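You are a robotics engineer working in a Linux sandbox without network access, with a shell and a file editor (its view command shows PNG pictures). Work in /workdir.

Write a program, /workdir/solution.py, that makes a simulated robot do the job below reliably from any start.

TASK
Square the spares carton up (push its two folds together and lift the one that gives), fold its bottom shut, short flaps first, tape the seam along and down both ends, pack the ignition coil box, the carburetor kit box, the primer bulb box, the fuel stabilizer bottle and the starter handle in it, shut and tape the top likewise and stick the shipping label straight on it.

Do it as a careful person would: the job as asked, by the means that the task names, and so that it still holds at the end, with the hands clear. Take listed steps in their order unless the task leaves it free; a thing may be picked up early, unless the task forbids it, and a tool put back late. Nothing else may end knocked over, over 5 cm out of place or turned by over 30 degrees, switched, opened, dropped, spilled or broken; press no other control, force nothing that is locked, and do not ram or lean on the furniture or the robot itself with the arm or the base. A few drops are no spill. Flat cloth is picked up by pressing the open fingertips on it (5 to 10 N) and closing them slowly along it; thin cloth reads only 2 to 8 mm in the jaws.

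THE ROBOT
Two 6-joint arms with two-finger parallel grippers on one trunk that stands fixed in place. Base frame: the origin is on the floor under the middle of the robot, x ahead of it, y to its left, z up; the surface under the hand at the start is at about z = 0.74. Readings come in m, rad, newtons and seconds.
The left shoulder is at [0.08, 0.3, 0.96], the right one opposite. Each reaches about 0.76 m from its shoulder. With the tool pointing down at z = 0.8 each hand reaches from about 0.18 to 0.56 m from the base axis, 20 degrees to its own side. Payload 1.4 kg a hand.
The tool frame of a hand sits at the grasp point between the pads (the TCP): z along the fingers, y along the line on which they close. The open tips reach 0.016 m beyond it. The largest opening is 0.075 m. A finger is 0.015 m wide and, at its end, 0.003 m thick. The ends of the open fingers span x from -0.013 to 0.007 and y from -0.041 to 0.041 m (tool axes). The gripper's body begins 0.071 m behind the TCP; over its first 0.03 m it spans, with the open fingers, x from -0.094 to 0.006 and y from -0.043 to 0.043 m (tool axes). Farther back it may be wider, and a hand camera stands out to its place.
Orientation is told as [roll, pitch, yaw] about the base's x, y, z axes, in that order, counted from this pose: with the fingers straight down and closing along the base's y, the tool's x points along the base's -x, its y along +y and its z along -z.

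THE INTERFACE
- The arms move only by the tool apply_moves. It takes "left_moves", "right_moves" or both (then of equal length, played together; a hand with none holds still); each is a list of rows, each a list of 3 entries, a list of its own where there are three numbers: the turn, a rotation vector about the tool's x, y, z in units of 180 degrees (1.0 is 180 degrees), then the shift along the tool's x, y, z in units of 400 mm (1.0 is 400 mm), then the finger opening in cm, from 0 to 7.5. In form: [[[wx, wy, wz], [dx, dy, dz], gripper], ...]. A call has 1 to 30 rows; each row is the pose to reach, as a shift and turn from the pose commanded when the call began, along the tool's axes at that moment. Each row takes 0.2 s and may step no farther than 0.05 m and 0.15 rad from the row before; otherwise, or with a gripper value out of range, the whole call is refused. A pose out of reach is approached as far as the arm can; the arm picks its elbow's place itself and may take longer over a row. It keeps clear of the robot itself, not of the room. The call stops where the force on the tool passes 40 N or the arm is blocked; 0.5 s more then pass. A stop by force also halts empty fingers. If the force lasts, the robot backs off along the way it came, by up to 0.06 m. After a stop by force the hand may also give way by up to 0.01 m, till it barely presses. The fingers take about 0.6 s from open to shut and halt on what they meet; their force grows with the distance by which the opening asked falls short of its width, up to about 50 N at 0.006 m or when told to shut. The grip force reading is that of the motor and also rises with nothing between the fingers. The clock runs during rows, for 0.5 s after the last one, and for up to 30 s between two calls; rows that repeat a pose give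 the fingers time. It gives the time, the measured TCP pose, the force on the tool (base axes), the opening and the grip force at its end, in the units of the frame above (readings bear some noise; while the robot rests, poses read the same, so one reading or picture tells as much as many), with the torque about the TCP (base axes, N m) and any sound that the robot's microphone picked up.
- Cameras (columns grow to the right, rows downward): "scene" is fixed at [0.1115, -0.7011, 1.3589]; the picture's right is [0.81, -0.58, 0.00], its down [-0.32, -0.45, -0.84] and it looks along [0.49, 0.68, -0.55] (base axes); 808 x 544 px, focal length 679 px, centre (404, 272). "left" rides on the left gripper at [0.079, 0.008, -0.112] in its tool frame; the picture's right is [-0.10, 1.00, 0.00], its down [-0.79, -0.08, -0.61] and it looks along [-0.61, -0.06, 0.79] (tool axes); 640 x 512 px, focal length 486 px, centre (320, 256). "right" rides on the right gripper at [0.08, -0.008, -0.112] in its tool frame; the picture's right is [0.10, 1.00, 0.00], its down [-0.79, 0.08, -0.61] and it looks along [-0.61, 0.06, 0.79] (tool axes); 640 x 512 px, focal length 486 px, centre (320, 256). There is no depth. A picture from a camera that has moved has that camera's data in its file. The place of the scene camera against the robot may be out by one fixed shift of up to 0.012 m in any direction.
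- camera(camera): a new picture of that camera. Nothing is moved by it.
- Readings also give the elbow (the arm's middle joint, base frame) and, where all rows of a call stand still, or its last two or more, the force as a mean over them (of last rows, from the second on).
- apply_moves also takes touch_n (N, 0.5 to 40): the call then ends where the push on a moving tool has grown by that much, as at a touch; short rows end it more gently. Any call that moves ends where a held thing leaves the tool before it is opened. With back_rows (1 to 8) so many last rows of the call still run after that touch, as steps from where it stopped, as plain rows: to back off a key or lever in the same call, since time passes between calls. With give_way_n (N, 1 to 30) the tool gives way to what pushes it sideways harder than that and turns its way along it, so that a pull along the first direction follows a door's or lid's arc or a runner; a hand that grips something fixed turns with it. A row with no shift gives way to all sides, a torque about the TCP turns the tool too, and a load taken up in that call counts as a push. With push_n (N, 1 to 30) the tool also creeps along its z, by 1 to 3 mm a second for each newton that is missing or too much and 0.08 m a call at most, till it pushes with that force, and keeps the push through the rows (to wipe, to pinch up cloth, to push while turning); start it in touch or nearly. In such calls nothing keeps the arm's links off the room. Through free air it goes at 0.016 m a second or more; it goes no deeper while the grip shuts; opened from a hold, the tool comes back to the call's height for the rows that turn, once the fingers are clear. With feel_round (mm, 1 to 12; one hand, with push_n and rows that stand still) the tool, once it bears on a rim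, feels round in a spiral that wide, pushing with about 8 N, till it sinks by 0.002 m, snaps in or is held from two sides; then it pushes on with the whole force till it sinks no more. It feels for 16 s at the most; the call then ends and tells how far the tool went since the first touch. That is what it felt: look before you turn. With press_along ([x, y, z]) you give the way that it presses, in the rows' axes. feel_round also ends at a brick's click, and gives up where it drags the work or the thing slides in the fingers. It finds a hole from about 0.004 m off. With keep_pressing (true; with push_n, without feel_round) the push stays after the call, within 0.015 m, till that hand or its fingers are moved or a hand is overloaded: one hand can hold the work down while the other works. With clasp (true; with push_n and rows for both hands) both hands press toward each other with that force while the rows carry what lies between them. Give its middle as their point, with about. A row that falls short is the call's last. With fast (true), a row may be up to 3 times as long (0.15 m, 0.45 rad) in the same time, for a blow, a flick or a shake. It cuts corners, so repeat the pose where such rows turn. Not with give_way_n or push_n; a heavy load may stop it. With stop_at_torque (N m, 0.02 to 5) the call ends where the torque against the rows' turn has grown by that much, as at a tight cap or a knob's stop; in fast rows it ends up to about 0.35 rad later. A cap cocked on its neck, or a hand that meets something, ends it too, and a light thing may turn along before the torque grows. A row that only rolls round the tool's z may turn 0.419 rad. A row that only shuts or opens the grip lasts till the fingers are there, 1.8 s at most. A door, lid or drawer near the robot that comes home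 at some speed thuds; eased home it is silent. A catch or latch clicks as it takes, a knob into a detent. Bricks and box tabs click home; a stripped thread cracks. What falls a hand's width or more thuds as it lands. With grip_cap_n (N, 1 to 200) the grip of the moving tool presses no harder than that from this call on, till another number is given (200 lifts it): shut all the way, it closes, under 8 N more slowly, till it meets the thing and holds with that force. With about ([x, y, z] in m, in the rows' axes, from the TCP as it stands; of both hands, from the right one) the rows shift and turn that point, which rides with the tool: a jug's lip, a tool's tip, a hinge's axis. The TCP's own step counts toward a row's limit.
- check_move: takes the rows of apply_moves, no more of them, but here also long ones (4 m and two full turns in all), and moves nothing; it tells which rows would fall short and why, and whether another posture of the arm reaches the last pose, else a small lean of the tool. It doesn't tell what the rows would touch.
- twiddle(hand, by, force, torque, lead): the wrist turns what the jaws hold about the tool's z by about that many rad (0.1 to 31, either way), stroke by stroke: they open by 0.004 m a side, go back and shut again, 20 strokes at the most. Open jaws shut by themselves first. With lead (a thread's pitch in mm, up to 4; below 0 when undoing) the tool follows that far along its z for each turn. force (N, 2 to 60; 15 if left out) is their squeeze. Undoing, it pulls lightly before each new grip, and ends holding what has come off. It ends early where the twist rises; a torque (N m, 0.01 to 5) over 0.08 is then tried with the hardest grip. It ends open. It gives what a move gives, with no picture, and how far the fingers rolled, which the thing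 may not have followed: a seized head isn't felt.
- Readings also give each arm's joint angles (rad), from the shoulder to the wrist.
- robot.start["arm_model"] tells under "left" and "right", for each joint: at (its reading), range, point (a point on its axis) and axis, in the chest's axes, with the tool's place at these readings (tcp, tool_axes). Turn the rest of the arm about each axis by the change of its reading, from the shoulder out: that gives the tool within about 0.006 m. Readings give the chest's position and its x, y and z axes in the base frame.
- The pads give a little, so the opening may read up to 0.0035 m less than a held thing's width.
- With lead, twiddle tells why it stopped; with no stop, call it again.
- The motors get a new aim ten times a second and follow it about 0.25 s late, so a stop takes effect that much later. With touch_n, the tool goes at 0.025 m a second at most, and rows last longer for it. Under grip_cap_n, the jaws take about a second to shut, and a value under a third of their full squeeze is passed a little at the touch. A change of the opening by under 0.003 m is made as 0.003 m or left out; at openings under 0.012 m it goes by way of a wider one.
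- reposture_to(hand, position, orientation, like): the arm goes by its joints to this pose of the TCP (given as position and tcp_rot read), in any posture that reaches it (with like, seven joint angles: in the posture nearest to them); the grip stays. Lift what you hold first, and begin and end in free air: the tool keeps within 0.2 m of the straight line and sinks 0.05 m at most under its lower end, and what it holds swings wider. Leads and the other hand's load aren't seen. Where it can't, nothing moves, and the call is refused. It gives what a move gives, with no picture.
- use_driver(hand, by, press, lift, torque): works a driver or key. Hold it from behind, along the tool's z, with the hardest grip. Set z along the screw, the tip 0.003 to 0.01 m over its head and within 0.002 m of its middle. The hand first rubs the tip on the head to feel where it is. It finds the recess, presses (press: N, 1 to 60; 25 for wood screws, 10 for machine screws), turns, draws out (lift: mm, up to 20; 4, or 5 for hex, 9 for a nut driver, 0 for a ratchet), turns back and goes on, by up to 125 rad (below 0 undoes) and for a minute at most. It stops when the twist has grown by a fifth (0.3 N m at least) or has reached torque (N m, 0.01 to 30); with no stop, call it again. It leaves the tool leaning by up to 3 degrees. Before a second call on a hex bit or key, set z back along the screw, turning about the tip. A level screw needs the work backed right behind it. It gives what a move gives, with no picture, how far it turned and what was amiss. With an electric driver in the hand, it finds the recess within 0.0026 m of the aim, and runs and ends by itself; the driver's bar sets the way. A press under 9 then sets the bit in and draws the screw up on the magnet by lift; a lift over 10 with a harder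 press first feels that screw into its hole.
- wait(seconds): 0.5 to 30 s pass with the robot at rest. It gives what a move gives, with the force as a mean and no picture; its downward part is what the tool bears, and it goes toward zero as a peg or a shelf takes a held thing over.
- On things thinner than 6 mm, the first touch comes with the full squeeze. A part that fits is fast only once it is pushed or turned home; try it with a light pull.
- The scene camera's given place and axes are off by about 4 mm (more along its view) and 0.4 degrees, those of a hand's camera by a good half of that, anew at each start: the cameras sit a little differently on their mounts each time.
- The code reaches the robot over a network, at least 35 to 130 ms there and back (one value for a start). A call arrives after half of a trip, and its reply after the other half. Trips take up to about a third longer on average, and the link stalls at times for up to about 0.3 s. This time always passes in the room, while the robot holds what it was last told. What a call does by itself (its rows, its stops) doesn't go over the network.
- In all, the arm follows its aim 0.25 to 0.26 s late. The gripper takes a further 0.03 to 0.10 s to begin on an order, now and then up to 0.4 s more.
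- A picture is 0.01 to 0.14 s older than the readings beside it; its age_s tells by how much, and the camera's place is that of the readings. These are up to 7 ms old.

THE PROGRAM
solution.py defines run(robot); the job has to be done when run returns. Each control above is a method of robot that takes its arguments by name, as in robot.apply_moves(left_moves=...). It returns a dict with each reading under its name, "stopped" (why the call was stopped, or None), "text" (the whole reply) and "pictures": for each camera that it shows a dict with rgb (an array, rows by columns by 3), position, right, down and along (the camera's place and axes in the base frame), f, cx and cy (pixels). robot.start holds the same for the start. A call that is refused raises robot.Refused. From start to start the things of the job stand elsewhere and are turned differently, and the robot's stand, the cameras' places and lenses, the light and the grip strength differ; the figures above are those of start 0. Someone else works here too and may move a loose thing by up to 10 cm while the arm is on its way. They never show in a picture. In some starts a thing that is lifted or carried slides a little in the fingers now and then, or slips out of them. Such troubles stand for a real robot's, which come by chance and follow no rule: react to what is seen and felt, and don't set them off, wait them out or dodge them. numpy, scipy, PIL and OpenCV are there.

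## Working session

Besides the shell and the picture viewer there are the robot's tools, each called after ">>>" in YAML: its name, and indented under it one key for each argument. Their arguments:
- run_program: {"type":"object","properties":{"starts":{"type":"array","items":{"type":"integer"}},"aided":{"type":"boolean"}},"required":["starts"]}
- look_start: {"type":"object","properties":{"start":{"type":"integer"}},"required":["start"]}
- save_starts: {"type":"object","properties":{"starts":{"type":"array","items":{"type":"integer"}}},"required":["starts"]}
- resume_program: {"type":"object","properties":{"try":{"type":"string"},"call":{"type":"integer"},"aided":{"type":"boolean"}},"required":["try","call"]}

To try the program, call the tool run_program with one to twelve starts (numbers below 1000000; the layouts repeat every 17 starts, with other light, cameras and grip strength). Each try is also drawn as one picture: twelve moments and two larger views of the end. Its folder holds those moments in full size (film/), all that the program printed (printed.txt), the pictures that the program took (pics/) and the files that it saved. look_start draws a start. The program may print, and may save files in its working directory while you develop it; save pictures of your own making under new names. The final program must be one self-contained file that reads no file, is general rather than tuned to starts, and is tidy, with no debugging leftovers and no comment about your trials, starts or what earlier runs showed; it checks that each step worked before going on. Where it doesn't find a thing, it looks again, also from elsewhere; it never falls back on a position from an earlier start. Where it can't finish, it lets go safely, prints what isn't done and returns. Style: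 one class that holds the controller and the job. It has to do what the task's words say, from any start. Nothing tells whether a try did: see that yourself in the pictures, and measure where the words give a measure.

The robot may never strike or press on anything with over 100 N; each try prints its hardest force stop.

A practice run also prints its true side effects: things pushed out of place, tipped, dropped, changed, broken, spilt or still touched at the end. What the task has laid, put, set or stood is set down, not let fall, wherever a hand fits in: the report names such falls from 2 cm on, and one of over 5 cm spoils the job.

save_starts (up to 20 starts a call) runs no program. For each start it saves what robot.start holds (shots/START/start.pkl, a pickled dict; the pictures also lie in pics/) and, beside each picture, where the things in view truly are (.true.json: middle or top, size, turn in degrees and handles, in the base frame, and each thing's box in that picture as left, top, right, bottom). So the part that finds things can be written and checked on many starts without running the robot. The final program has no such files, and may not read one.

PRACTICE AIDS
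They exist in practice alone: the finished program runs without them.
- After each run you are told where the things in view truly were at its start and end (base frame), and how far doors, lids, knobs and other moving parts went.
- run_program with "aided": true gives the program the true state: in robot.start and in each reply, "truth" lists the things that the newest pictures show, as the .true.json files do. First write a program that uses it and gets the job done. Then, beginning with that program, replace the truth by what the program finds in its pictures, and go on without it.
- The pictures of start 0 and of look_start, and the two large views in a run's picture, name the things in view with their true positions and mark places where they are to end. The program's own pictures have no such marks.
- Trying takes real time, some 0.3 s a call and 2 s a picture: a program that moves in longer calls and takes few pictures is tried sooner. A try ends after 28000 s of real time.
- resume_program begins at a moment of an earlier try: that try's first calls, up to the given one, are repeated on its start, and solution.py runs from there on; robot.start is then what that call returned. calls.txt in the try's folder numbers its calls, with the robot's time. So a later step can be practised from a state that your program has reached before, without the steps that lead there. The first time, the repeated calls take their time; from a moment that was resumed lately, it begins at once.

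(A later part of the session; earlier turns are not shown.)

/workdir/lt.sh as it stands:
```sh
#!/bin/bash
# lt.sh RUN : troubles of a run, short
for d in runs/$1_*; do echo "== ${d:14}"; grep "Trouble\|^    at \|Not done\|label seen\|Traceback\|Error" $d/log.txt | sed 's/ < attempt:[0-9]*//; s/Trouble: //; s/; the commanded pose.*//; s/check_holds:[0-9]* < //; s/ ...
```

>>> run_program:
  starts: [79,80,81,82,100,84,85,86,90,91,94,95]
  aided: true

```text
start 79: the program ran to its end; ended at 1337 s after 837 calls; force stops 0; side effects: none; picture: runs/101_start79/film.png
truly, at the start (base frame, m): spares carton middle [0.357, -0.042, 0.742], turned -72.0 degrees; ignition coil box middle [0.557, 0.406, 0.758], turned -121.0 degrees; spares carton inside top [0.317, -0.055, 0.818], turned -72.0 degrees; carburetor kit box middle [0.366, 0.366, 0.752], turned -43.0 degrees; primer bulb box middle [0.461, 0.345, 0.756], turned -63.0 degrees; fuel stabilizer bottle middle [0.518, 0.221, 0.753], turned 12.0 degrees; starter handle middle [0.29, 0.228, 0.75], turned 21.0 degrees; shipping label middle [0.597, -0.465, 0.815], turned -95.0 degrees; spares carton front bottom flap middle [0.275, -0.069, 0.742], turned to 0.0 degrees (shut 90.0, open 0.0); spares carton left bottom flap middle [0.269, -0.039, 0.748], turned to 0.0 degrees (shut 90.0, open 0.0); spares carton left wall middle [0.348, -0.014, 0.748], turned to 2.0 degrees (shut 90.0, open 0.0); spares carton back bottom flap middle [0.321, -0.211, 0.751], turned to 0.0 degrees (shut 90.0, open 0.0); spares carton back wall middle [0.403, -0.185, 0.751], turned to 178.0 degrees (shut 90.0, open 0.0); spares carton right bottom flap middle [0.333, -0.239, 0.744], turned to -0.0 degrees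 (shut 90.0, open 0.0); spares carton right wall middle [0.412, -0.214, 0.744], turned to 2.0 degrees (shut 90.0, open 0.0); spares carton front top flap middle [0.439, -0.016, 0.742], turned to 0.0 degrees (shut 90.0, open 0.0)
truly, at the end (base frame, m): spares carton middle [0.468, -0.017, 0.79], turned -101.0 degrees; shipping label middle [0.365, 0.008, 0.84], turned -13.0 degrees; red tape gun middle [0.422, -0.415, 0.769], turned 82.0 degrees; spares carton right wall middle [0.371, -0.106, 0.79], turned to 90.2 degrees (shut 90.0, open 0.0); spares carton right top flap middle [0.379, -0.069, 0.834], turned to 90.0 degrees (shut 90.0, open 0.0)
truly, parts that move: spares carton front bottom flap turns from 90 (shut) to 0 (open) degrees: 0 at the start, 0 to 90.5 on the way, 90.2 at the end; spares carton left bottom flap turns from 90 (shut) to 0 (open) degrees: 0 at the start, 0 to 153.2 on the way, 89.7 at the end; spares carton left wall turns from 90 (shut) to 0 (open) degrees: 2 at the start, 2 to 135 on the way, 90.2 at the end; spares carton back bottom flap turns from 90 (shut) to 0 (open) degrees: 0 at the start, 0 to 90.5 on the way, 90 at the end; spares carton back wall turns from 90 (shut) to 0 (open) degrees: 178 at the start, 45 to 178 on the way, 89.8 at the end; spares carton right bottom flap turns from 90 (shut) to 0 (open) degrees: -0 at the start, -0 to 151.4 on the way, 89.7 at the end; spares carton right wall turns from 90 (shut) to 0 (open) degrees: 2 at the start, 2 to 135 on the way, 90.2 at the end; spares carton front top flap turns from 90 (shut) to 0 (open) degrees: 0 at the start, 0 to 90.3 on the way, 90.2 at the end

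start 80: the program ran to its end; ended at 1430 s after 834 calls; force stops 0; side effects: none; picture: runs/101_start80/film.png
truly, at the start (base frame, m): spares carton middle [0.388, 0.091, 0.742], turned -84.0 degrees; ignition coil box middle [0.239, 0.435, 0.758], turned -26.0 degrees; spares carton inside top [0.346, 0.087, 0.818], turned -84.0 degrees; carburetor kit box middle [0.579, 0.285, 0.752], turned -11.0 degrees; primer bulb box middle [0.475, 0.264, 0.756], turned 150.0 degrees; fuel stabilizer bottle middle [0.408, 0.419, 0.753], turned 40.0 degrees; starter handle middle [0.287, 0.279, 0.75], turned -57.0 degrees; shipping label middle [0.423, -0.383, 0.815], turned -61.0 degrees; spares carton back bottom flap middle [0.319, -0.067, 0.751], turned to 0.0 degrees (shut 90.0, open 0.0); spares carton front bottom flap middle [0.302, 0.082, 0.742], turned to 0.0 degrees (shut 90.0, open 0.0); spares carton right bottom flap middle [0.326, -0.097, 0.744], turned to -0.0 degrees (shut 90.0, open 0.0); spares carton left bottom flap middle [0.303, 0.112, 0.748], turned to 0.0 degrees (shut 90.0, open 0.0); spares carton back wall middle [0.405, -0.058, 0.751], turned to 178.0 degrees (shut 90.0, open 0.0); spares carton right wall middle [0.408, -0.088, 0.744], turned to 2.0 degrees (shut 90.0, open 0.0); spares carton left wall middle [0.384, 0.121, 0.748], turned to 2.0 degrees (shut 90.0, open 0.0); spares carton back top flap middle [0.491, -0.048, 0.751], turned to 0.0 degrees (shut 90.0, open 0.0)
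truly, at the end (base frame, m): spares carton middle [0.459, -0.011, 0.79], turned -101.0 degrees; shipping label middle [0.362, 0.001, 0.84], turned -12.0 degrees; red tape gun middle [0.246, -0.331, 0.769], turned 94.0 degrees; label feeder middle [0.445, -0.371, 0.777], turned -61.0 degrees; spares carton right wall middle [0.363, -0.104, 0.79], turned to 87.9 degrees (shut 90.0, open 0.0)
truly, parts that move: spares carton back bottom flap turns from 90 (shut) to 0 (open) degrees: 0 at the start, 0 to 90.4 on the way, 90 at the end; spares carton front bottom flap turns from 90 (shut) to 0 (open) degrees: 0 at the start, 0 to 90.3 on the way, 90 at the end; spares carton right bottom flap turns from 90 (shut) to 0 (open) degrees: -0 at the start, -0 to 156.2 on the way, 89.7 at the end; spares carton left bottom flap turns from 90 (shut) to 0 (open) degrees: 0 at the start, 0 to 149.1 on the way, 89.7 at the end; spares carton back wall turns from 90 (shut) to 0 (open) degrees: 178 at the start, 45 to 178 on the way, 92.1 at the end; spares carton right wall turns from 90 (shut) to 0 (open) degrees: 2 at the start, 2 to 135 on the way, 87.9 at the end; spares carton left wall turns from 90 (shut) to 0 (open) degrees: 2 at the start, 2 to 135 on the way, 87.9 at the end; spares carton back top flap turns from 90 (shut) to 0 (open) degrees: 0 at the start, -1.6 to 90.3 on the way, 90.3 at the end

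start 81: the program ran to its end; ended at 1289 s after 778 calls; force stops 1, the hardest at 40 N; side effects: none; picture: runs/101_start81/film.png
truly, at the start (base frame, m): spares carton middle [0.284, 0.11, 0.742], turned -81.0 degrees; ignition coil box middle [0.455, 0.232, 0.758], turned -61.0 degrees; spares carton inside top [0.242, 0.104, 0.818], turned -81.0 degrees; carburetor kit box middle [0.508, 0.401, 0.752], turned -146.0 degrees; primer bulb box middle [0.655, 0.314, 0.756], turned 81.0 degrees; fuel stabilizer bottle middle [0.545, -0.009, 0.753], turned -105.0 degrees; starter handle middle [0.375, 0.38, 0.75], turned -84.0 degrees; shipping label middle [0.466, -0.295, 0.815], turned -100.0 degrees; red tape gun middle [0.288, -0.43, 0.769], turned 88.0 degrees; spares carton left wall middle [0.279, 0.14, 0.748], turned to 2.0 degrees (shut 90.0, open 0.0); spares carton left top flap middle [0.36, 0.154, 0.748], turned to 0.0 degrees (shut 90.0, open 0.0); spares carton left bottom flap middle [0.198, 0.127, 0.748], turned to 0.0 degrees (shut 90.0, open 0.0); spares carton front top flap middle [0.369, 0.125, 0.742], turned to 0.0 degrees (shut 90.0, open 0.0); label feeder middle [0.491, -0.3, 0.777], turned -100.0 degrees; spares carton front bottom flap middle [0.199, 0.096, 0.742], turned to 0.0 degrees (shut 90.0, open 0.0); spares carton back wall middle [0.308, -0.037, 0.751], turned to 178.0 degrees (shut 90.0, open 0.0)
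truly, at the end (base frame, m): spares carton middle [0.465, -0.007, 0.79], turned -101.0 degrees; shipping label middle [0.36, 0.013, 0.84], turned -11.0 degrees; red tape gun middle [0.283, -0.43, 0.769], turned 87.0 degrees; label feeder middle [0.491, -0.3, 0.777], turned -100.0 degrees; spares carton right wall middle [0.369, -0.1, 0.79], turned to 88.4 degrees (shut 90.0, open 0.0)
truly, parts that move: spares carton left wall turns from 90 (shut) to 0 (open) degrees: 2 at the start, 2 to 134.5 on the way, 88.4 at the end; spares carton left top flap turns from 90 (shut) to 0 (open) degrees: 0 at the start, -74.8 to 142.1 on the way, 90 at the end; spares carton left bottom flap turns from 90 (shut) to 0 (open) degrees: 0 at the start, 0 to 156.8 on the way, 89.7 at the end; spares carton front top flap turns from 90 (shut) to 0 (open) degrees: 0 at the start, 0 to 90.3 on the way, 90.2 at the end; spares carton front bottom flap turns from 90 (shut) to 0 (open) degrees: 0 at the start, 0 to 90.5 on the way, 90.2 at the end; spares carton back wall turns from 90 (shut) to 0 (open) degrees: 178 at the start, 45.5 to 178 on the way, 91.6 at the end; spares carton right bottom flap turns from 90 (shut) to 0 (open) degrees: -0 at the start, -0 to 146.8 on the way, 89.7 at the end; spares carton right wall turns from 90 (shut) to 0 (open) degrees: 2 at the start, 2 to 134.5 on the way, 88.4 at the end

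start 82: the program ran to its end; ended at 1713 s after 1046 calls; force stops 0; side effects: none; picture: runs/101_start82/film.png
truly, at the start (base frame, m): spares carton middle [0.348, 0.061, 0.742], turned -63.0 degrees; ignition coil box middle [0.609, 0.107, 0.758], turned 85.0 degrees; spares carton inside top [0.31, 0.042, 0.818], turned -63.0 degrees; carburetor kit box middle [0.344, 0.293, 0.752], turned 163.0 degrees; primer bulb box middle [0.666, 0.382, 0.756], turned 68.0 degrees; fuel stabilizer bottle middle [0.376, 0.403, 0.753], turned 108.0 degrees; starter handle middle [0.453, 0.293, 0.75], turned 99.0 degrees; shipping label middle [0.657, -0.356, 0.815], turned -82.0 degrees; spares carton back bottom flap middle [0.338, -0.112, 0.751], turned to 0.0 degrees (shut 90.0, open 0.0); spares carton front bottom flap middle [0.271, 0.022, 0.742], turned to 0.0 degrees (shut 90.0, open 0.0); spares carton left bottom flap middle [0.261, 0.051, 0.748], turned to 0.0 degrees (shut 90.0, open 0.0); spares carton back wall middle [0.415, -0.073, 0.751], turned to 178.0 degrees (shut 90.0, open 0.0); spares carton left wall middle [0.334, 0.088, 0.748], turned to 2.0 degrees (shut 90.0, open 0.0); spares carton back top flap middle [0.492, -0.034, 0.751], turned to 0.0 degrees (shut 90.0, open 0.0); spares carton front top flap middle [0.425, 0.1, 0.742], turned to 0.0 degrees (shut 90.0, open 0.0); spares carton left top flap middle [0.408, 0.125, 0.748], turned to 0.0 degrees (shut 90.0, open 0.0)
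truly, at the end (base frame, m): spares carton middle [0.475, -0.02, 0.79], turned -102.0 degrees; shipping label middle [0.38, 0.006, 0.84], turned -14.0 degrees; red tape gun middle [0.381, -0.406, 0.769], turned 83.0 degrees; spares carton right wall middle [0.377, -0.111, 0.79], turned to 88.0 degrees (shut 90.0, open 0.0)
truly, parts that move: spares carton back bottom flap turns from 90 (shut) to 0 (open) degrees: 0 at the start, 0 to 90.4 on the way, 90.1 at the end; spares carton front bottom flap turns from 90 (shut) to 0 (open) degrees: 0 at the start, 0 to 90.4 on the way, 90.2 at the end; spares carton left bottom flap turns from 90 (shut) to 0 (open) degrees: 0 at the start, 0 to 148.8 on the way, 89.7 at the end; spares carton back wall turns from 90 (shut) to 0 (open) degrees: 178 at the start, 45.5 to 178 on the way, 92 at the end; spares carton left wall turns from 90 (shut) to 0 (open) degrees: 2 at the start, 2 to 134.5 on the way, 88 at the end; spares carton back top flap turns from 90 (shut) to 0 (open) degrees: 0 at the start, -0.8 to 90.3 on the way, 90.3 at the end; spares carton front top flap turns from 90 (shut) to 0 (open) degrees: 0 at the start, -0.2 to 90.3 on the way, 90.2 at the end; spares carton left top flap turns from 90 (shut) to 0 (open) degrees: 0 at the start, -80.7 to 142.1 on the way, 90 at the end

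start 100: the program ran to its end; ended at 1385 s after 823 calls; force stops 1, the hardest at 40 N; side effects: none; picture: runs/101_start100/film.png
truly, at the start (base frame, m): spares carton middle [0.301, -0.247, 0.742], turned -125.0 degrees; ignition coil box middle [0.477, -0.168, 0.758], turned 41.0 degrees; spares carton inside top [0.266, -0.223, 0.818], turned -125.0 degrees; carburetor kit box middle [0.6, -0.028, 0.752], turned 48.0 degrees; primer bulb box middle [0.513, 0.047, 0.756], turned 43.0 degrees; fuel stabilizer bottle middle [0.357, 0.067, 0.753], turned -119.0 degrees; starter handle middle [0.368, -0.039, 0.75], turned 42.0 degrees; shipping label middle [0.053, -0.526, 0.815], turned -157.0 degrees; spares carton back top flap middle [0.287, -0.42, 0.751], turned to 0.0 degrees (shut 90.0, open 0.0); spares carton back wall middle [0.216, -0.37, 0.751], turned to 178.0 degrees (shut 90.0, open 0.0); leaflet middle [0.486, -0.491, 0.873], turned -137.0 degrees; spares carton front top flap middle [0.372, -0.296, 0.742], turned to 0.0 degrees (shut 90.0, open 0.0); spares carton left top flap middle [0.386, -0.269, 0.748], turned to 0.0 degrees (shut 90.0, open 0.0); spares carton left wall middle [0.318, -0.222, 0.748], turned to 2.0 degrees (shut 90.0, open 0.0); spares carton back bottom flap middle [0.145, -0.321, 0.751], turned to 0.0 degrees (shut 90.0, open 0.0); spares carton front bottom flap middle [0.23, -0.198, 0.742], turned to 0.0 degrees (shut 90.0, open 0.0)
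truly, at the end (base frame, m): spares carton middle [0.411, -0.011, 0.742], turned -123.0 degrees; spares carton inside top [0.376, 0.012, 0.819], turned -123.0 degrees; carburetor kit box middle [0.195, -0.745, 0.752], turned -74.0 degrees; primer bulb box middle [0.276, -0.656, 0.756], turned -17.0 degrees; fuel stabilizer bottle middle [0.167, -0.613, 0.753], turned 113.0 degrees; shipping label middle [0.041, -0.502, 0.815], turned -178.0 degrees; leaflet middle [0.486, -0.491, 0.873], turned -137.0 degrees; label feeder middle [0.042, -0.528, 0.777], turned -178.0 degrees; spares carton back top flap middle [0.403, -0.183, 0.751], turned to 0.4 degrees (shut 90.0, open 0.0); spares carton back wall middle [0.33, -0.137, 0.751], turned to 178.0 degrees (shut 90.0, open 0.0)
truly, parts that move: spares carton back top flap turns from 90 (shut) to 0 (open) degrees: 0 at the start, 0 to 0.5 on the way, 0.4 at the end; spares carton back wall turns from 90 (shut) to 0 (open) degrees: 178 at the start, 178 to 178 on the way, 178 at the end; spares carton front top flap turns from 90 (shut) to 0 (open) degrees: 0 at the start, 0 to 0.1 on the way, 0.1 at the end; spares carton left top flap turns from 90 (shut) to 0 (open) degrees: 0 at the start, -0.1 to 0 on the way, -0.1 at the end; spares carton left wall turns from 90 (shut) to 0 (open) degrees: 2 at the start, 2 to 2 on the way, 2 at the end; spares carton back bottom flap turns from 90 (shut) to 0 (open) degrees: 0 at the start, 0 to 0 on the way, 0 at the end; spares carton front bottom flap turns from 90 (shut) to 0 (open) degrees: 0 at the start, -0.1 to 0 on the way, -0 at the end; spares carton right wall turns from 90 (shut) to 0 (open) degrees: 2 at the start, 2 to 2 on the way, 2 at the end

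start 84: the program ran to its end; ended at 1358 s after 800 calls; force stops 0; side effects: none; picture: runs/101_start84/film.png
truly, at the start (base frame, m): spares carton middle [0.334, 0.103, 0.742], turned -83.0 degrees; ignition coil box middle [0.621, 0.263, 0.758], turned -125.0 degrees; spares carton inside top [0.293, 0.098, 0.818], turned -83.0 degrees; carburetor kit box middle [0.326, 0.469, 0.752], turned 43.0 degrees; primer bulb box middle [0.5, 0.224, 0.756], turned -19.0 degrees; fuel stabilizer bottle middle [0.627, 0.386, 0.753], turned -25.0 degrees; starter handle middle [0.385, 0.354, 0.75], turned -41.0 degrees; shipping label middle [0.633, -0.36, 0.815], turned -97.0 degrees; spares carton back bottom flap middle [0.267, -0.057, 0.751], turned to 0.0 degrees (shut 90.0, open 0.0); spares carton right bottom flap middle [0.274, -0.086, 0.744], turned to -0.0 degrees (shut 90.0, open 0.0); spares carton back wall middle [0.352, -0.046, 0.751], turned to 178.0 degrees (shut 90.0, open 0.0); spares carton right wall middle [0.356, -0.076, 0.744], turned to 2.0 degrees (shut 90.0, open 0.0); spares carton front bottom flap middle [0.249, 0.092, 0.742], turned to 0.0 degrees (shut 90.0, open 0.0); spares carton left bottom flap middle [0.249, 0.123, 0.748], turned to 0.0 degrees (shut 90.0, open 0.0); spares carton left wall middle [0.331, 0.133, 0.748], turned to 2.0 degrees (shut 90.0, open 0.0); spares carton back top flap middle [0.438, -0.036, 0.751], turned to 0.0 degrees (shut 90.0, open 0.0)
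truly, at the end (base frame, m): spares carton middle [0.463, -0.012, 0.79], turned -100.0 degrees; shipping label middle [0.363, 0.005, 0.84], turned -10.0 degrees; red tape gun middle [0.408, -0.419, 0.769], turned 96.0 degrees; spares carton right wall middle [0.368, -0.106, 0.79], turned to 88.1 degrees (shut 90.0, open 0.0)
truly, parts that move: spares carton back bottom flap turns from 90 (shut) to 0 (open) degrees: 0 at the start, 0 to 90.4 on the way, 90.1 at the end; spares carton right bottom flap turns from 90 (shut) to 0 (open) degrees: -0 at the start, -0 to 147.5 on the way, 89.7 at the end; spares carton back wall turns from 90 (shut) to 0 (open) degrees: 178 at the start, 45.3 to 178 on the way, 91.9 at the end; spares carton right wall turns from 90 (shut) to 0 (open) degrees: 2 at the start, 2 to 134.7 on the way, 88.1 at the end; spares carton front bottom flap turns from 90 (shut) to 0 (open) degrees: 0 at the start, 0 to 90.4 on the way, 90.3 at the end; spares carton left bottom flap turns from 90 (shut) to 0 (open) degrees: 0 at the start, 0 to 155 on the way, 89.7 at the end; spares carton left wall turns from 90 (shut) to 0 (open) degrees: 2 at the start, 2 to 134.7 on the way, 88.1 at the end; spares carton back top flap turns from 90 (shut) to 0 (open) degrees: 0 at the start, -0.2 to 90.3 on the way, 90.3 at the end

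start 85: the program ran to its end; ended at 1608 s after 1009 calls; force stops 0; side effects: none; picture: runs/101_start85/film.png
truly, at the start (base frame, m): spares carton middle [0.35, 0.036, 0.742], turned 2.0 degrees; ignition coil box middle [0.581, 0.358, 0.758], turned 4.0 degrees; spares carton inside top [0.352, -0.007, 0.818], turned 2.0 degrees; carburetor kit box middle [0.345, 0.229, 0.752], turned 122.0 degrees; primer bulb box middle [0.476, 0.298, 0.756], turned -134.0 degrees; fuel stabilizer bottle middle [0.307, 0.458, 0.753], turned 176.0 degrees; starter handle middle [0.248, 0.343, 0.75], turned -90.0 degrees; shipping label middle [0.534, -0.339, 0.815], turned -63.0 degrees; spares carton left bottom flap middle [0.323, -0.048, 0.748], turned to 0.0 degrees (shut 90.0, open 0.0); spares carton left wall middle [0.32, 0.034, 0.748], turned to 2.0 degrees (shut 90.0, open 0.0); spares carton front bottom flap middle [0.353, -0.051, 0.742], turned to 0.0 degrees (shut 90.0, open 0.0); spares carton left top flap middle [0.317, 0.117, 0.748], turned to 0.0 degrees (shut 90.0, open 0.0); spares carton front top flap middle [0.347, 0.122, 0.742], turned to 0.0 degrees (shut 90.0, open 0.0); spares carton back bottom flap middle [0.503, -0.045, 0.751], turned to 0.0 degrees (shut 90.0, open 0.0); spares carton back wall middle [0.5, 0.041, 0.751], turned to 178.0 degrees (shut 90.0, open 0.0); red tape gun middle [0.359, -0.298, 0.769], turned 86.0 degrees
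truly, at the end (base frame, m): spares carton middle [0.457, 0.008, 0.79], turned -102.0 degrees; shipping label middle [0.359, 0.033, 0.84], turned -13.0 degrees; red tape gun middle [0.368, -0.288, 0.769], turned 85.0 degrees; label feeder middle [0.557, -0.327, 0.777], turned -63.0 degrees
truly, parts that move: spares carton left bottom flap turns from 90 (shut) to 0 (open) degrees: 0 at the start, 0 to 152.6 on the way, 89.7 at the end; spares carton left wall turns from 90 (shut) to 0 (open) degrees: 2 at the start, 2 to 135 on the way, 88.5 at the end; spares carton front bottom flap turns from 90 (shut) to 0 (open) degrees: 0 at the start, 0 to 90.4 on the way, 90 at the end; spares carton left top flap turns from 90 (shut) to 0 (open) degrees: 0 at the start, -83.7 to 139.2 on the way, 90 at the end; spares carton front top flap turns from 90 (shut) to 0 (open) degrees: 0 at the start, 0 to 90.3 on the way, 90.2 at the end; spares carton back bottom flap turns from 90 (shut) to 0 (open) degrees: 0 at the start, 0 to 90.3 on the way, 90 at the end; spares carton back wall turns from 90 (shut) to 0 (open) degrees: 178 at the start, 45 to 178 on the way, 91.5 at the end; spares carton back top flap turns from 90 (shut) to 0 (open) degrees: 0 at the start, -1.2 to 90.3 on the way, 90.3 at the end

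start 86: the program ran to its end; ended at 1418 s after 847 calls; force stops 0; side effects: none; picture: runs/101_start86/film.png
truly, at the start (base frame, m): spares carton middle [0.492, 0.053, 0.742], turned -87.0 degrees; ignition coil box middle [0.668, 0.385, 0.758], turned 84.0 degrees; spares carton inside top [0.45, 0.051, 0.818], turned -87.0 degrees; carburetor kit box middle [0.417, 0.221, 0.752], turned -174.0 degrees; primer bulb box middle [0.468, 0.463, 0.756], turned -85.0 degrees; fuel stabilizer bottle middle [0.589, 0.227, 0.753], turned -103.0 degrees; starter handle middle [0.314, 0.172, 0.75], turned 57.0 degrees; shipping label middle [0.553, -0.462, 0.815], turned -62.0 degrees; spares carton back bottom flap middle [0.412, -0.101, 0.751], turned to 0.0 degrees (shut 90.0, open 0.0); spares carton front bottom flap middle [0.405, 0.049, 0.742], turned to 0.0 degrees (shut 90.0, open 0.0); spares carton left bottom flap middle [0.408, 0.079, 0.748], turned to 0.0 degrees (shut 90.0, open 0.0); spares carton right bottom flap middle [0.417, -0.131, 0.744], turned to -0.0 degrees (shut 90.0, open 0.0); spares carton back wall middle [0.498, -0.097, 0.751], turned to 178.0 degrees (shut 90.0, open 0.0); spares carton left wall middle [0.49, 0.083, 0.748], turned to 2.0 degrees (shut 90.0, open 0.0); spares carton right wall middle [0.5, -0.127, 0.744], turned to 2.0 degrees (shut 90.0, open 0.0); spares carton left top flap middle [0.573, 0.087, 0.748], turned to 0.0 degrees (shut 90.0, open 0.0)
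truly, at the end (base frame, m): spares carton middle [0.455, -0.01, 0.79], turned -101.0 degrees; shipping label middle [0.351, 0.014, 0.84], turned -13.0 degrees; red tape gun middle [0.352, -0.377, 0.769], turned 89.0 degrees; label feeder middle [0.576, -0.45, 0.777], turned -62.0 degrees; spares carton right wall middle [0.359, -0.103, 0.79], turned to 87.9 degrees (shut 90.0, open 0.0); spares carton right top flap middle [0.365, -0.065, 0.834], turned to 90.0 degrees (shut 90.0, open 0.0)
truly, parts that move: spares carton back bottom flap turns from 90 (shut) to 0 (open) degrees: 0 at the start, 0 to 90.4 on the way, 90.1 at the end; spares carton front bottom flap turns from 90 (shut) to 0 (open) degrees: 0 at the start, 0 to 90.4 on the way, 90.1 at the end; spares carton left bottom flap turns from 90 (shut) to 0 (open) degrees: 0 at the start, 0 to 156.1 on the way, 89.7 at the end; spares carton right bottom flap turns from 90 (shut) to 0 (open) degrees: -0 at the start, -0 to 148.3 on the way, 89.7 at the end; spares carton back wall turns from 90 (shut) to 0 (open) degrees: 178 at the start, 45.2 to 178 on the way, 92.1 at the end; spares carton left wall turns from 90 (shut) to 0 (open) degrees: 2 at the start, 2 to 134.8 on the way, 87.9 at the end; spares carton right wall turns from 90 (shut) to 0 (open) degrees: 2 at the start, 2 to 134.8 on the way, 87.9 at the end; spares carton left top flap turns from 90 (shut) to 0 (open) degrees: 0 at the start, -80.2 to 142.1 on the way, 90 at the end

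start 90: the program ran to its end; ended at 1547 s after 967 calls; force stops 0; side effects: none; picture: runs/101_start90/film.png
truly, at the start (base frame, m): spares carton middle [0.417, 0.001, 0.742], turned -97.0 degrees; ignition coil box middle [0.59, 0.006, 0.758], turned 93.0 degrees; spares carton inside top [0.375, 0.007, 0.818], turned -97.0 degrees; carburetor kit box middle [0.467, 0.41, 0.752], turned 36.0 degrees; primer bulb box middle [0.552, 0.189, 0.756], turned -59.0 degrees; fuel stabilizer bottle middle [0.445, 0.216, 0.753], turned -170.0 degrees; starter handle middle [0.311, 0.275, 0.75], turned 52.0 degrees; shipping label middle [0.534, -0.302, 0.815], turned -93.0 degrees; spares carton back bottom flap middle [0.312, -0.136, 0.751], turned to 0.0 degrees (shut 90.0, open 0.0); spares carton back wall middle [0.398, -0.147, 0.751], turned to 178.0 degrees (shut 90.0, open 0.0); spares carton front bottom flap middle [0.332, 0.013, 0.742], turned to 0.0 degrees (shut 90.0, open 0.0); spares carton left bottom flap middle [0.339, 0.042, 0.748], turned to 0.0 degrees (shut 90.0, open 0.0); spares carton back top flap middle [0.484, -0.158, 0.751], turned to 0.0 degrees (shut 90.0, open 0.0); spares carton left wall middle [0.421, 0.031, 0.748], turned to 2.0 degrees (shut 90.0, open 0.0); spares carton front top flap middle [0.503, -0.01, 0.742], turned to 0.0 degrees (shut 90.0, open 0.0); spares carton left top flap middle [0.503, 0.021, 0.748], turned to 0.0 degrees (shut 90.0, open 0.0)
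truly, at the end (base frame, m): spares carton middle [0.476, -0.009, 0.79], turned -100.0 degrees; shipping label middle [0.373, 0.005, 0.84], turned -10.0 degrees; red tape gun middle [0.357, -0.386, 0.769], turned 76.0 degrees; label feeder middle [0.56, -0.303, 0.777], turned -93.0 degrees; spares carton right wall middle [0.382, -0.103, 0.79], turned to 88.7 degrees (shut 90.0, open 0.0)
truly, parts that move: spares carton back bottom flap turns from 90 (shut) to 0 (open) degrees: 0 at the start, -0.8 to 90.4 on the way, 90.2 at the end; spares carton back wall turns from 90 (shut) to 0 (open) degrees: 178 at the start, 45 to 178 on the way, 91.3 at the end; spares carton front bottom flap turns from 90 (shut) to 0 (open) degrees: 0 at the start, -0.2 to 90.5 on the way, 90.3 at the end; spares carton left bottom flap turns from 90 (shut) to 0 (open) degrees: 0 at the start, 0 to 154.2 on the way, 89.7 at the end; spares carton back top flap turns from 90 (shut) to 0 (open) degrees: 0 at the start, -0.3 to 90.3 on the way, 90.3 at the end; spares carton left wall turns from 90 (shut) to 0 (open) degrees: 2 at the start, 2 to 135 on the way, 88.7 at the end; spares carton front top flap turns from 90 (shut) to 0 (open) degrees: 0 at the start, -0.2 to 90.3 on the way, 90.2 at the end; spares carton left top flap turns from 90 (shut) to 0 (open) degrees: 0 at the start, -78.6 to 142.1 on the way, 89.9 at the end

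start 91: the program ran to its end; ended at 1405 s after 868 calls; force stops 0; side effects: none; picture: runs/101_start91/film.png
truly, at the start (base frame, m): ignition coil box middle [0.446, 0.342, 0.758], turned -116.0 degrees; spares carton inside top [0.281, 0.025, 0.818], turned -25.0 degrees; carburetor kit box middle [0.558, 0.472, 0.752], turned 178.0 degrees; primer bulb box middle [0.427, 0.484, 0.756], turned -119.0 degrees; fuel stabilizer bottle middle [0.583, 0.268, 0.753], turned -17.0 degrees; starter handle middle [0.315, 0.428, 0.75], turned 33.0 degrees; shipping label middle [0.442, -0.318, 0.815], turned -112.0 degrees; spares carton left bottom flap middle [0.237, 0.001, 0.748], turned to 0.0 degrees (shut 90.0, open 0.0); spares carton front bottom flap middle [0.263, -0.015, 0.742], turned to 0.0 degrees (shut 90.0, open 0.0); spares carton left wall middle [0.271, 0.076, 0.748], turned to 2.0 degrees (shut 90.0, open 0.0); spares carton back bottom flap middle [0.399, -0.078, 0.751], turned to 0.0 degrees (shut 90.0, open 0.0); spares carton back wall middle [0.435, 0.001, 0.751], turned to 178.0 degrees (shut 90.0, open 0.0); spares carton right bottom flap middle [0.428, -0.087, 0.744], turned to -0.0 degrees (shut 90.0, open 0.0); spares carton left top flap middle [0.306, 0.151, 0.748], turned to 0.0 degrees (shut 90.0, open 0.0); spares carton front top flap middle [0.335, 0.142, 0.742], turned to 0.0 degrees (shut 90.0, open 0.0); spares carton back top flap middle [0.471, 0.079, 0.751], turned to 0.0 degrees (shut 90.0, open 0.0)
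truly, at the end (base frame, m): spares carton middle [0.342, 0.057, 0.79], turned 39.0 degrees; shipping label middle [0.378, 0.016, 0.84], turned -51.0 degrees; red tape gun middle [0.288, -0.41, 0.769], turned 88.0 degrees; label feeder middle [0.466, -0.327, 0.777], turned -112.0 degrees
truly, parts that move: spares carton left bottom flap turns from 90 (shut) to 0 (open) degrees: 0 at the start, 0 to 157.4 on the way, 89.7 at the end; spares carton front bottom flap turns from 90 (shut) to 0 (open) degrees: 0 at the start, -1.5 to 90.5 on the way, 90 at the end; spares carton left wall turns from 90 (shut) to 0 (open) degrees: 2 at the start, 2 to 135 on the way, 88.1 at the end; spares carton back bottom flap turns from 90 (shut) to 0 (open) degrees: 0 at the start, -0.9 to 90.4 on the way, 90 at the end; spares carton back wall turns from 90 (shut) to 0 (open) degrees: 178 at the start, 45 to 178 on the way, 91.9 at the end; spares carton right bottom flap turns from 90 (shut) to 0 (open) degrees: -0 at the start, -0.1 to 148.2 on the way, 89.7 at the end; spares carton left top flap turns from 90 (shut) to 0 (open) degrees: 0 at the start, -75.5 to 142 on the way, 89.9 at the end; spares carton front top flap turns from 90 (shut) to 0 (open) degrees: 0 at the start, -0.1 to 90.3 on the way, 90.2 at the end

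start 94: the program ran to its end; ended at 1490 s after 895 calls; force stops 0; side effects: none; picture: runs/101_start94/film.png
truly, at the start (base frame, m): ignition coil box middle [0.692, 0.197, 0.758], turned -58.0 degrees; spares carton inside top [0.457, 0.127, 0.818], turned -120.0 degrees; carburetor kit box middle [0.557, 0.508, 0.752], turned 56.0 degrees; primer bulb box middle [0.731, 0.374, 0.756], turned -136.0 degrees; fuel stabilizer bottle middle [0.702, 0.518, 0.753], turned 102.0 degrees; starter handle middle [0.551, 0.4, 0.75], turned -60.0 degrees; shipping label middle [0.657, -0.282, 0.815], turned -77.0 degrees; spares carton right bottom flap middle [0.332, -0.009, 0.744], turned to -0.0 degrees (shut 90.0, open 0.0); spares carton back bottom flap middle [0.344, 0.019, 0.751], turned to 0.0 degrees (shut 90.0, open 0.0); spares carton right wall middle [0.403, -0.05, 0.744], turned to 2.0 degrees (shut 90.0, open 0.0); spares carton back wall middle [0.418, -0.024, 0.751], turned to 178.0 degrees (shut 90.0, open 0.0); spares carton right top flap middle [0.474, -0.091, 0.744], turned to -0.0 degrees (shut 90.0, open 0.0); spares carton back top flap middle [0.493, -0.067, 0.751], turned to 0.0 degrees (shut 90.0, open 0.0); spares carton front bottom flap middle [0.419, 0.149, 0.742], turned to 0.0 degrees (shut 90.0, open 0.0); spares carton left bottom flap middle [0.437, 0.173, 0.748], turned to 0.0 degrees (shut 90.0, open 0.0); spares carton left wall middle [0.509, 0.132, 0.748], turned to 2.0 degrees (shut 90.0, open 0.0)
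truly, at the end (base frame, m): spares carton middle [0.442, -0.018, 0.79], turned -103.0 degrees; shipping label middle [0.345, 0.001, 0.84], turned -13.0 degrees; red tape gun middle [0.499, -0.371, 0.769], turned 92.0 degrees; spares carton right wall middle [0.343, -0.108, 0.79], turned to 88.0 degrees (shut 90.0, open 0.0); spares carton left wall middle [0.39, 0.101, 0.79], turned to 88.0 degrees (shut 90.0, open 0.0); spares carton right top flap middle [0.35, -0.07, 0.834], turned to 90.0 degrees (shut 90.0, open 0.0)
truly, parts that move: spares carton right bottom flap turns from 90 (shut) to 0 (open) degrees: -0 at the start, -0 to 156.6 on the way, 89.7 at the end; spares carton back bottom flap turns from 90 (shut) to 0 (open) degrees: 0 at the start, 0 to 90.5 on the way, 90.1 at the end; spares carton right wall turns from 90 (shut) to 0 (open) degrees: 2 at the start, 2 to 131.4 on the way, 88 at the end; spares carton back wall turns from 90 (shut) to 0 (open) degrees: 178 at the start, 48.6 to 178 on the way, 92 at the end; spares carton right top flap turns from 90 (shut) to 0 (open) degrees: -0 at the start, -78.3 to 144.8 on the way, 90 at the end; spares carton back top flap turns from 90 (shut) to 0 (open) degrees: 0 at the start, -0.5 to 90.3 on the way, 90.3 at the end; spares carton front bottom flap turns from 90 (shut) to 0 (open) degrees: 0 at the start, 0 to 90.4 on the way, 90.2 at the end; spares carton left bottom flap turns from 90 (shut) to 0 (open) degrees: 0 at the start, 0 to 153.3 on the way, 89.7 at the end

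start 95: the program ran to its end; ended at 1543 s after 977 calls; force stops 0; side effects: none; picture: runs/101_start95/film.png
truly, at the start (base frame, m): spares carton middle [0.324, 0.02, 0.742], turned -77.0 degrees; ignition coil box middle [0.505, 0.271, 0.758], turned -173.0 degrees; spares carton inside top [0.283, 0.01, 0.818], turned -77.0 degrees; carburetor kit box middle [0.61, 0.449, 0.752], turned 174.0 degrees; primer bulb box middle [0.407, 0.209, 0.756], turned -81.0 degrees; fuel stabilizer bottle middle [0.523, 0.159, 0.753], turned -35.0 degrees; starter handle middle [0.384, 0.299, 0.75], turned -179.0 degrees; shipping label middle [0.56, -0.419, 0.815], turned -53.0 degrees; spares carton back bottom flap middle [0.273, -0.146, 0.751], turned to 0.0 degrees (shut 90.0, open 0.0); spares carton front bottom flap middle [0.24, 0.0, 0.742], turned to 0.0 degrees (shut 90.0, open 0.0); spares carton left bottom flap middle [0.237, 0.031, 0.748], turned to 0.0 degrees (shut 90.0, open 0.0); spares carton back wall middle [0.357, -0.127, 0.751], turned to 178.0 degrees (shut 90.0, open 0.0); spares carton left wall middle [0.317, 0.049, 0.748], turned to 2.0 degrees (shut 90.0, open 0.0); spares carton right bottom flap middle [0.283, -0.174, 0.744], turned to -0.0 degrees (shut 90.0, open 0.0); spares carton right wall middle [0.364, -0.156, 0.744], turned to 2.0 degrees (shut 90.0, open 0.0); spares carton left top flap middle [0.397, 0.067, 0.748], turned to 0.0 degrees (shut 90.0, open 0.0)
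truly, at the end (base frame, m): spares carton middle [0.471, -0.02, 0.79], turned -105.0 degrees; shipping label middle [0.368, 0.008, 0.84], turned -16.0 degrees; red tape gun middle [0.353, -0.402, 0.769], turned 89.0 degrees; label feeder middle [0.581, -0.403, 0.777], turned -53.0 degrees; spares carton right wall middle [0.369, -0.103, 0.79], turned to 89.6 degrees (shut 90.0, open 0.0)
truly, parts that move: spares carton back bottom flap turns from 90 (shut) to 0 (open) degrees: 0 at the start, 0 to 90.5 on the way, 90.2 at the end; spares carton front bottom flap turns from 90 (shut) to 0 (open) degrees: 0 at the start, 0 to 90.5 on the way, 90.2 at the end; spares carton left bottom flap turns from 90 (shut) to 0 (open) degrees: 0 at the start, 0 to 147 on the way, 89.7 at the end; spares carton back wall turns from 90 (shut) to 0 (open) degrees: 178 at the start, 45 to 178 on the way, 90.4 at the end; spares carton left wall turns from 90 (shut) to 0 (open) degrees: 2 at the start, 2 to 135 on the way, 89.6 at the end; spares carton right bottom flap turns from 90 (shut) to 0 (open) degrees: -0 at the start, -0 to 154 on the way, 89.7 at the end; spares carton right wall turns from 90 (shut) to 0 (open) degrees: 2 at the start, 2 to 135 on the way, 89.6 at the end; spares carton left top flap turns from 90 (shut) to 0 (open) degrees: 0 at the start, -79 to 142 on the way, 89.9 at the end
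```

```bash
cd /workdir; ./lt.sh 101 2>&1 | head -120
```

```text
== 100
stopped in row 2 (right hand): the force on the tool passed its limit at 40 N (the readings are from after the stop) @move < put < transfer < bring < 
the flat carton couldn't be slid to the work place @arrange < square_up #338
   x6
Not done: squaring the carton up, folding the bottom's short flaps, folding the bottom's long flaps, taping the bottom, standing the carton upright, p
== 79
   label seen [-0.0011  0.0019 -1.2259] 0.68 99 -13.0
== 80
   label seen [ 0.0061 -0.0085 -1.8857] 0.87 108 -12.0
== 81
   label seen [-0.0029  0.0005 -0.762 ] 1.0 101 -11.0
== 82
the tape has a gap, or doesn't hold the flaps down @tape #374
   x2
   label seen [ 0.0073  0.0058 -2.1092] 0.86 106 -14.0
== 84
   label seen [ 0.002  -0.      0.3638] 0.86 105 -10.0
== 85
the tape has a gap, or doesn't hold the flaps down @tape #844
   label seen [ 0.0052  0.0035 -2.1791] 0.99 108 -13.0
== 86
   label seen [-0.0007  0.0046 -2.1299] 0.94 110 -13.0
== 90
the fuel stabilizer bottle wasn't where it had been @approach < take < transfer < bring < clear #102
the carton has been moved @check_carton < reach < arrange < square_up #156
the tape has a gap, or doesn't hold the flaps down @tape #393
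   label seen [-0.0028 -0.0039 -1.1244] 0.91 105 -10.0
== 91
   label seen [ 0.0023 -0.0069 -0.3343] 1.0 109 -51.0
== 94
the tape has a gap, or doesn't hold the flaps down @tape #292
   label seen [ 0.0066 -0.0052 -0.478 ] 0.93 104 -13.0
== 95
the fuel stabilizer bottle has slipped out of the left hand @travel < put #115
the starter handle has slipped out of the left hand @move < nudge #139
the carburetor kit box has slipped out of the left hand @move < nudge #551
stopped in row 15 (left hand): the arm was blocked (hand on something outside) @move < carry < stand < shut_long #803
   label seen [-0.0018  0.     -3.0449] 0.92 101 -16.0
```

```bash
cd /workdir; ls; ls runs 2>/dev/null | tail -5; cat lt.sh; wc -l src/*.py
```

```text
__pycache__
b.sh
b2.sh
dat.py
e1.py
e10.py
e11.py
e12.py
e12b.py
e13.py
e14.py
e14b.py
e15.py
e16.py
e17.py
e18.py
e19.py
e2.py
e20.py
e21.py
e22.py
e23.py
e24.py
e25.py
e26.py
e27.py
e28.py
e29.py
e3.py
e30.py
e31.py
e32.py
e33.py
e34.py
e35.py
e4.py
e40.py
e41.py
e42.py
e43.py
e5.py
e6.py
e7.py
e8.py
e9.py
ed.py
f12.py
fake.py
fk.py
geo.py
kin.py
la.sh
lay.py
lg.sh
lib.py
lt.sh
m.sh
mk.py
mont.py
p1.py
p10.py
p11.py
p12.py
p13.py
p14.py
p15.py
p16.py
p16.sh
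p17.py
p18.py
p19.py
p2.py
p20.py
p21.py
p22.py
p23.py
p24.py
p25.py
p26.py
p27.py
p28.py
p29.py
p3.py
p30.py
p31.py
p32.py
p33.py
p34.py
p35.py
p36.py
p37.py
p38.py
p39.py
p4.py
p40.py
p41.py
p42.py
p43.py
p44.py
p45.py
p46.py
p47.py
p48.py
p49.py
p5.py
p50.py
p51.py
p6.py
p7.py
p8.py
p9.py
pics
plot.py
pv.py
rs.sh
runs
shots
solution.py
src
start0
sub.py
t1.py
t2.py
t3.py
t3b.py
t4.py
t5.py
t6.py
tmp
tp.py
v
vis.py
101_start86
101_start90
101_start91
101_start94
101_start95
#!/bin/bash
# lt.sh RUN : troubles of a run, short
for d in runs/$1_*; do echo "== ${d:14}"; grep "Trouble\|^    at \|Not done\|label seen\|Traceback\|Error" $d/log.txt | sed 's/ < attempt:[0-9]*//; s/Trouble: //; s/; the commanded pose.*//; s/check_holds:[0-9]* < //; s/play:[0-9]* < //g' | tr '\n' '|' | sed 's/|    at / @/g' | tr '|' '\n' | sed 's/:[0-9][0-9]*//g' | cut -c1-150 | awk '{k=$0; sub(/#[0-9]+/,"",k); if(k==p){n++}else{if(n)print "   x" n+1; n=0; print}; p=k} END{if(n)print "   x" n+1}'; done
   215 src/a_geo.py
   224 src/b_things.py
   245 src/c_see.py
   382 src/d_move.py
   305 src/e_look.py
   280 src/f_arrange.py
   104 src/f_square.py
   226 src/g_job.py
   159 src/h_tape.py
   178 src/i_pack.py
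    68 src/j_run.py
   114 src/z_dev.py
  2500 total
```

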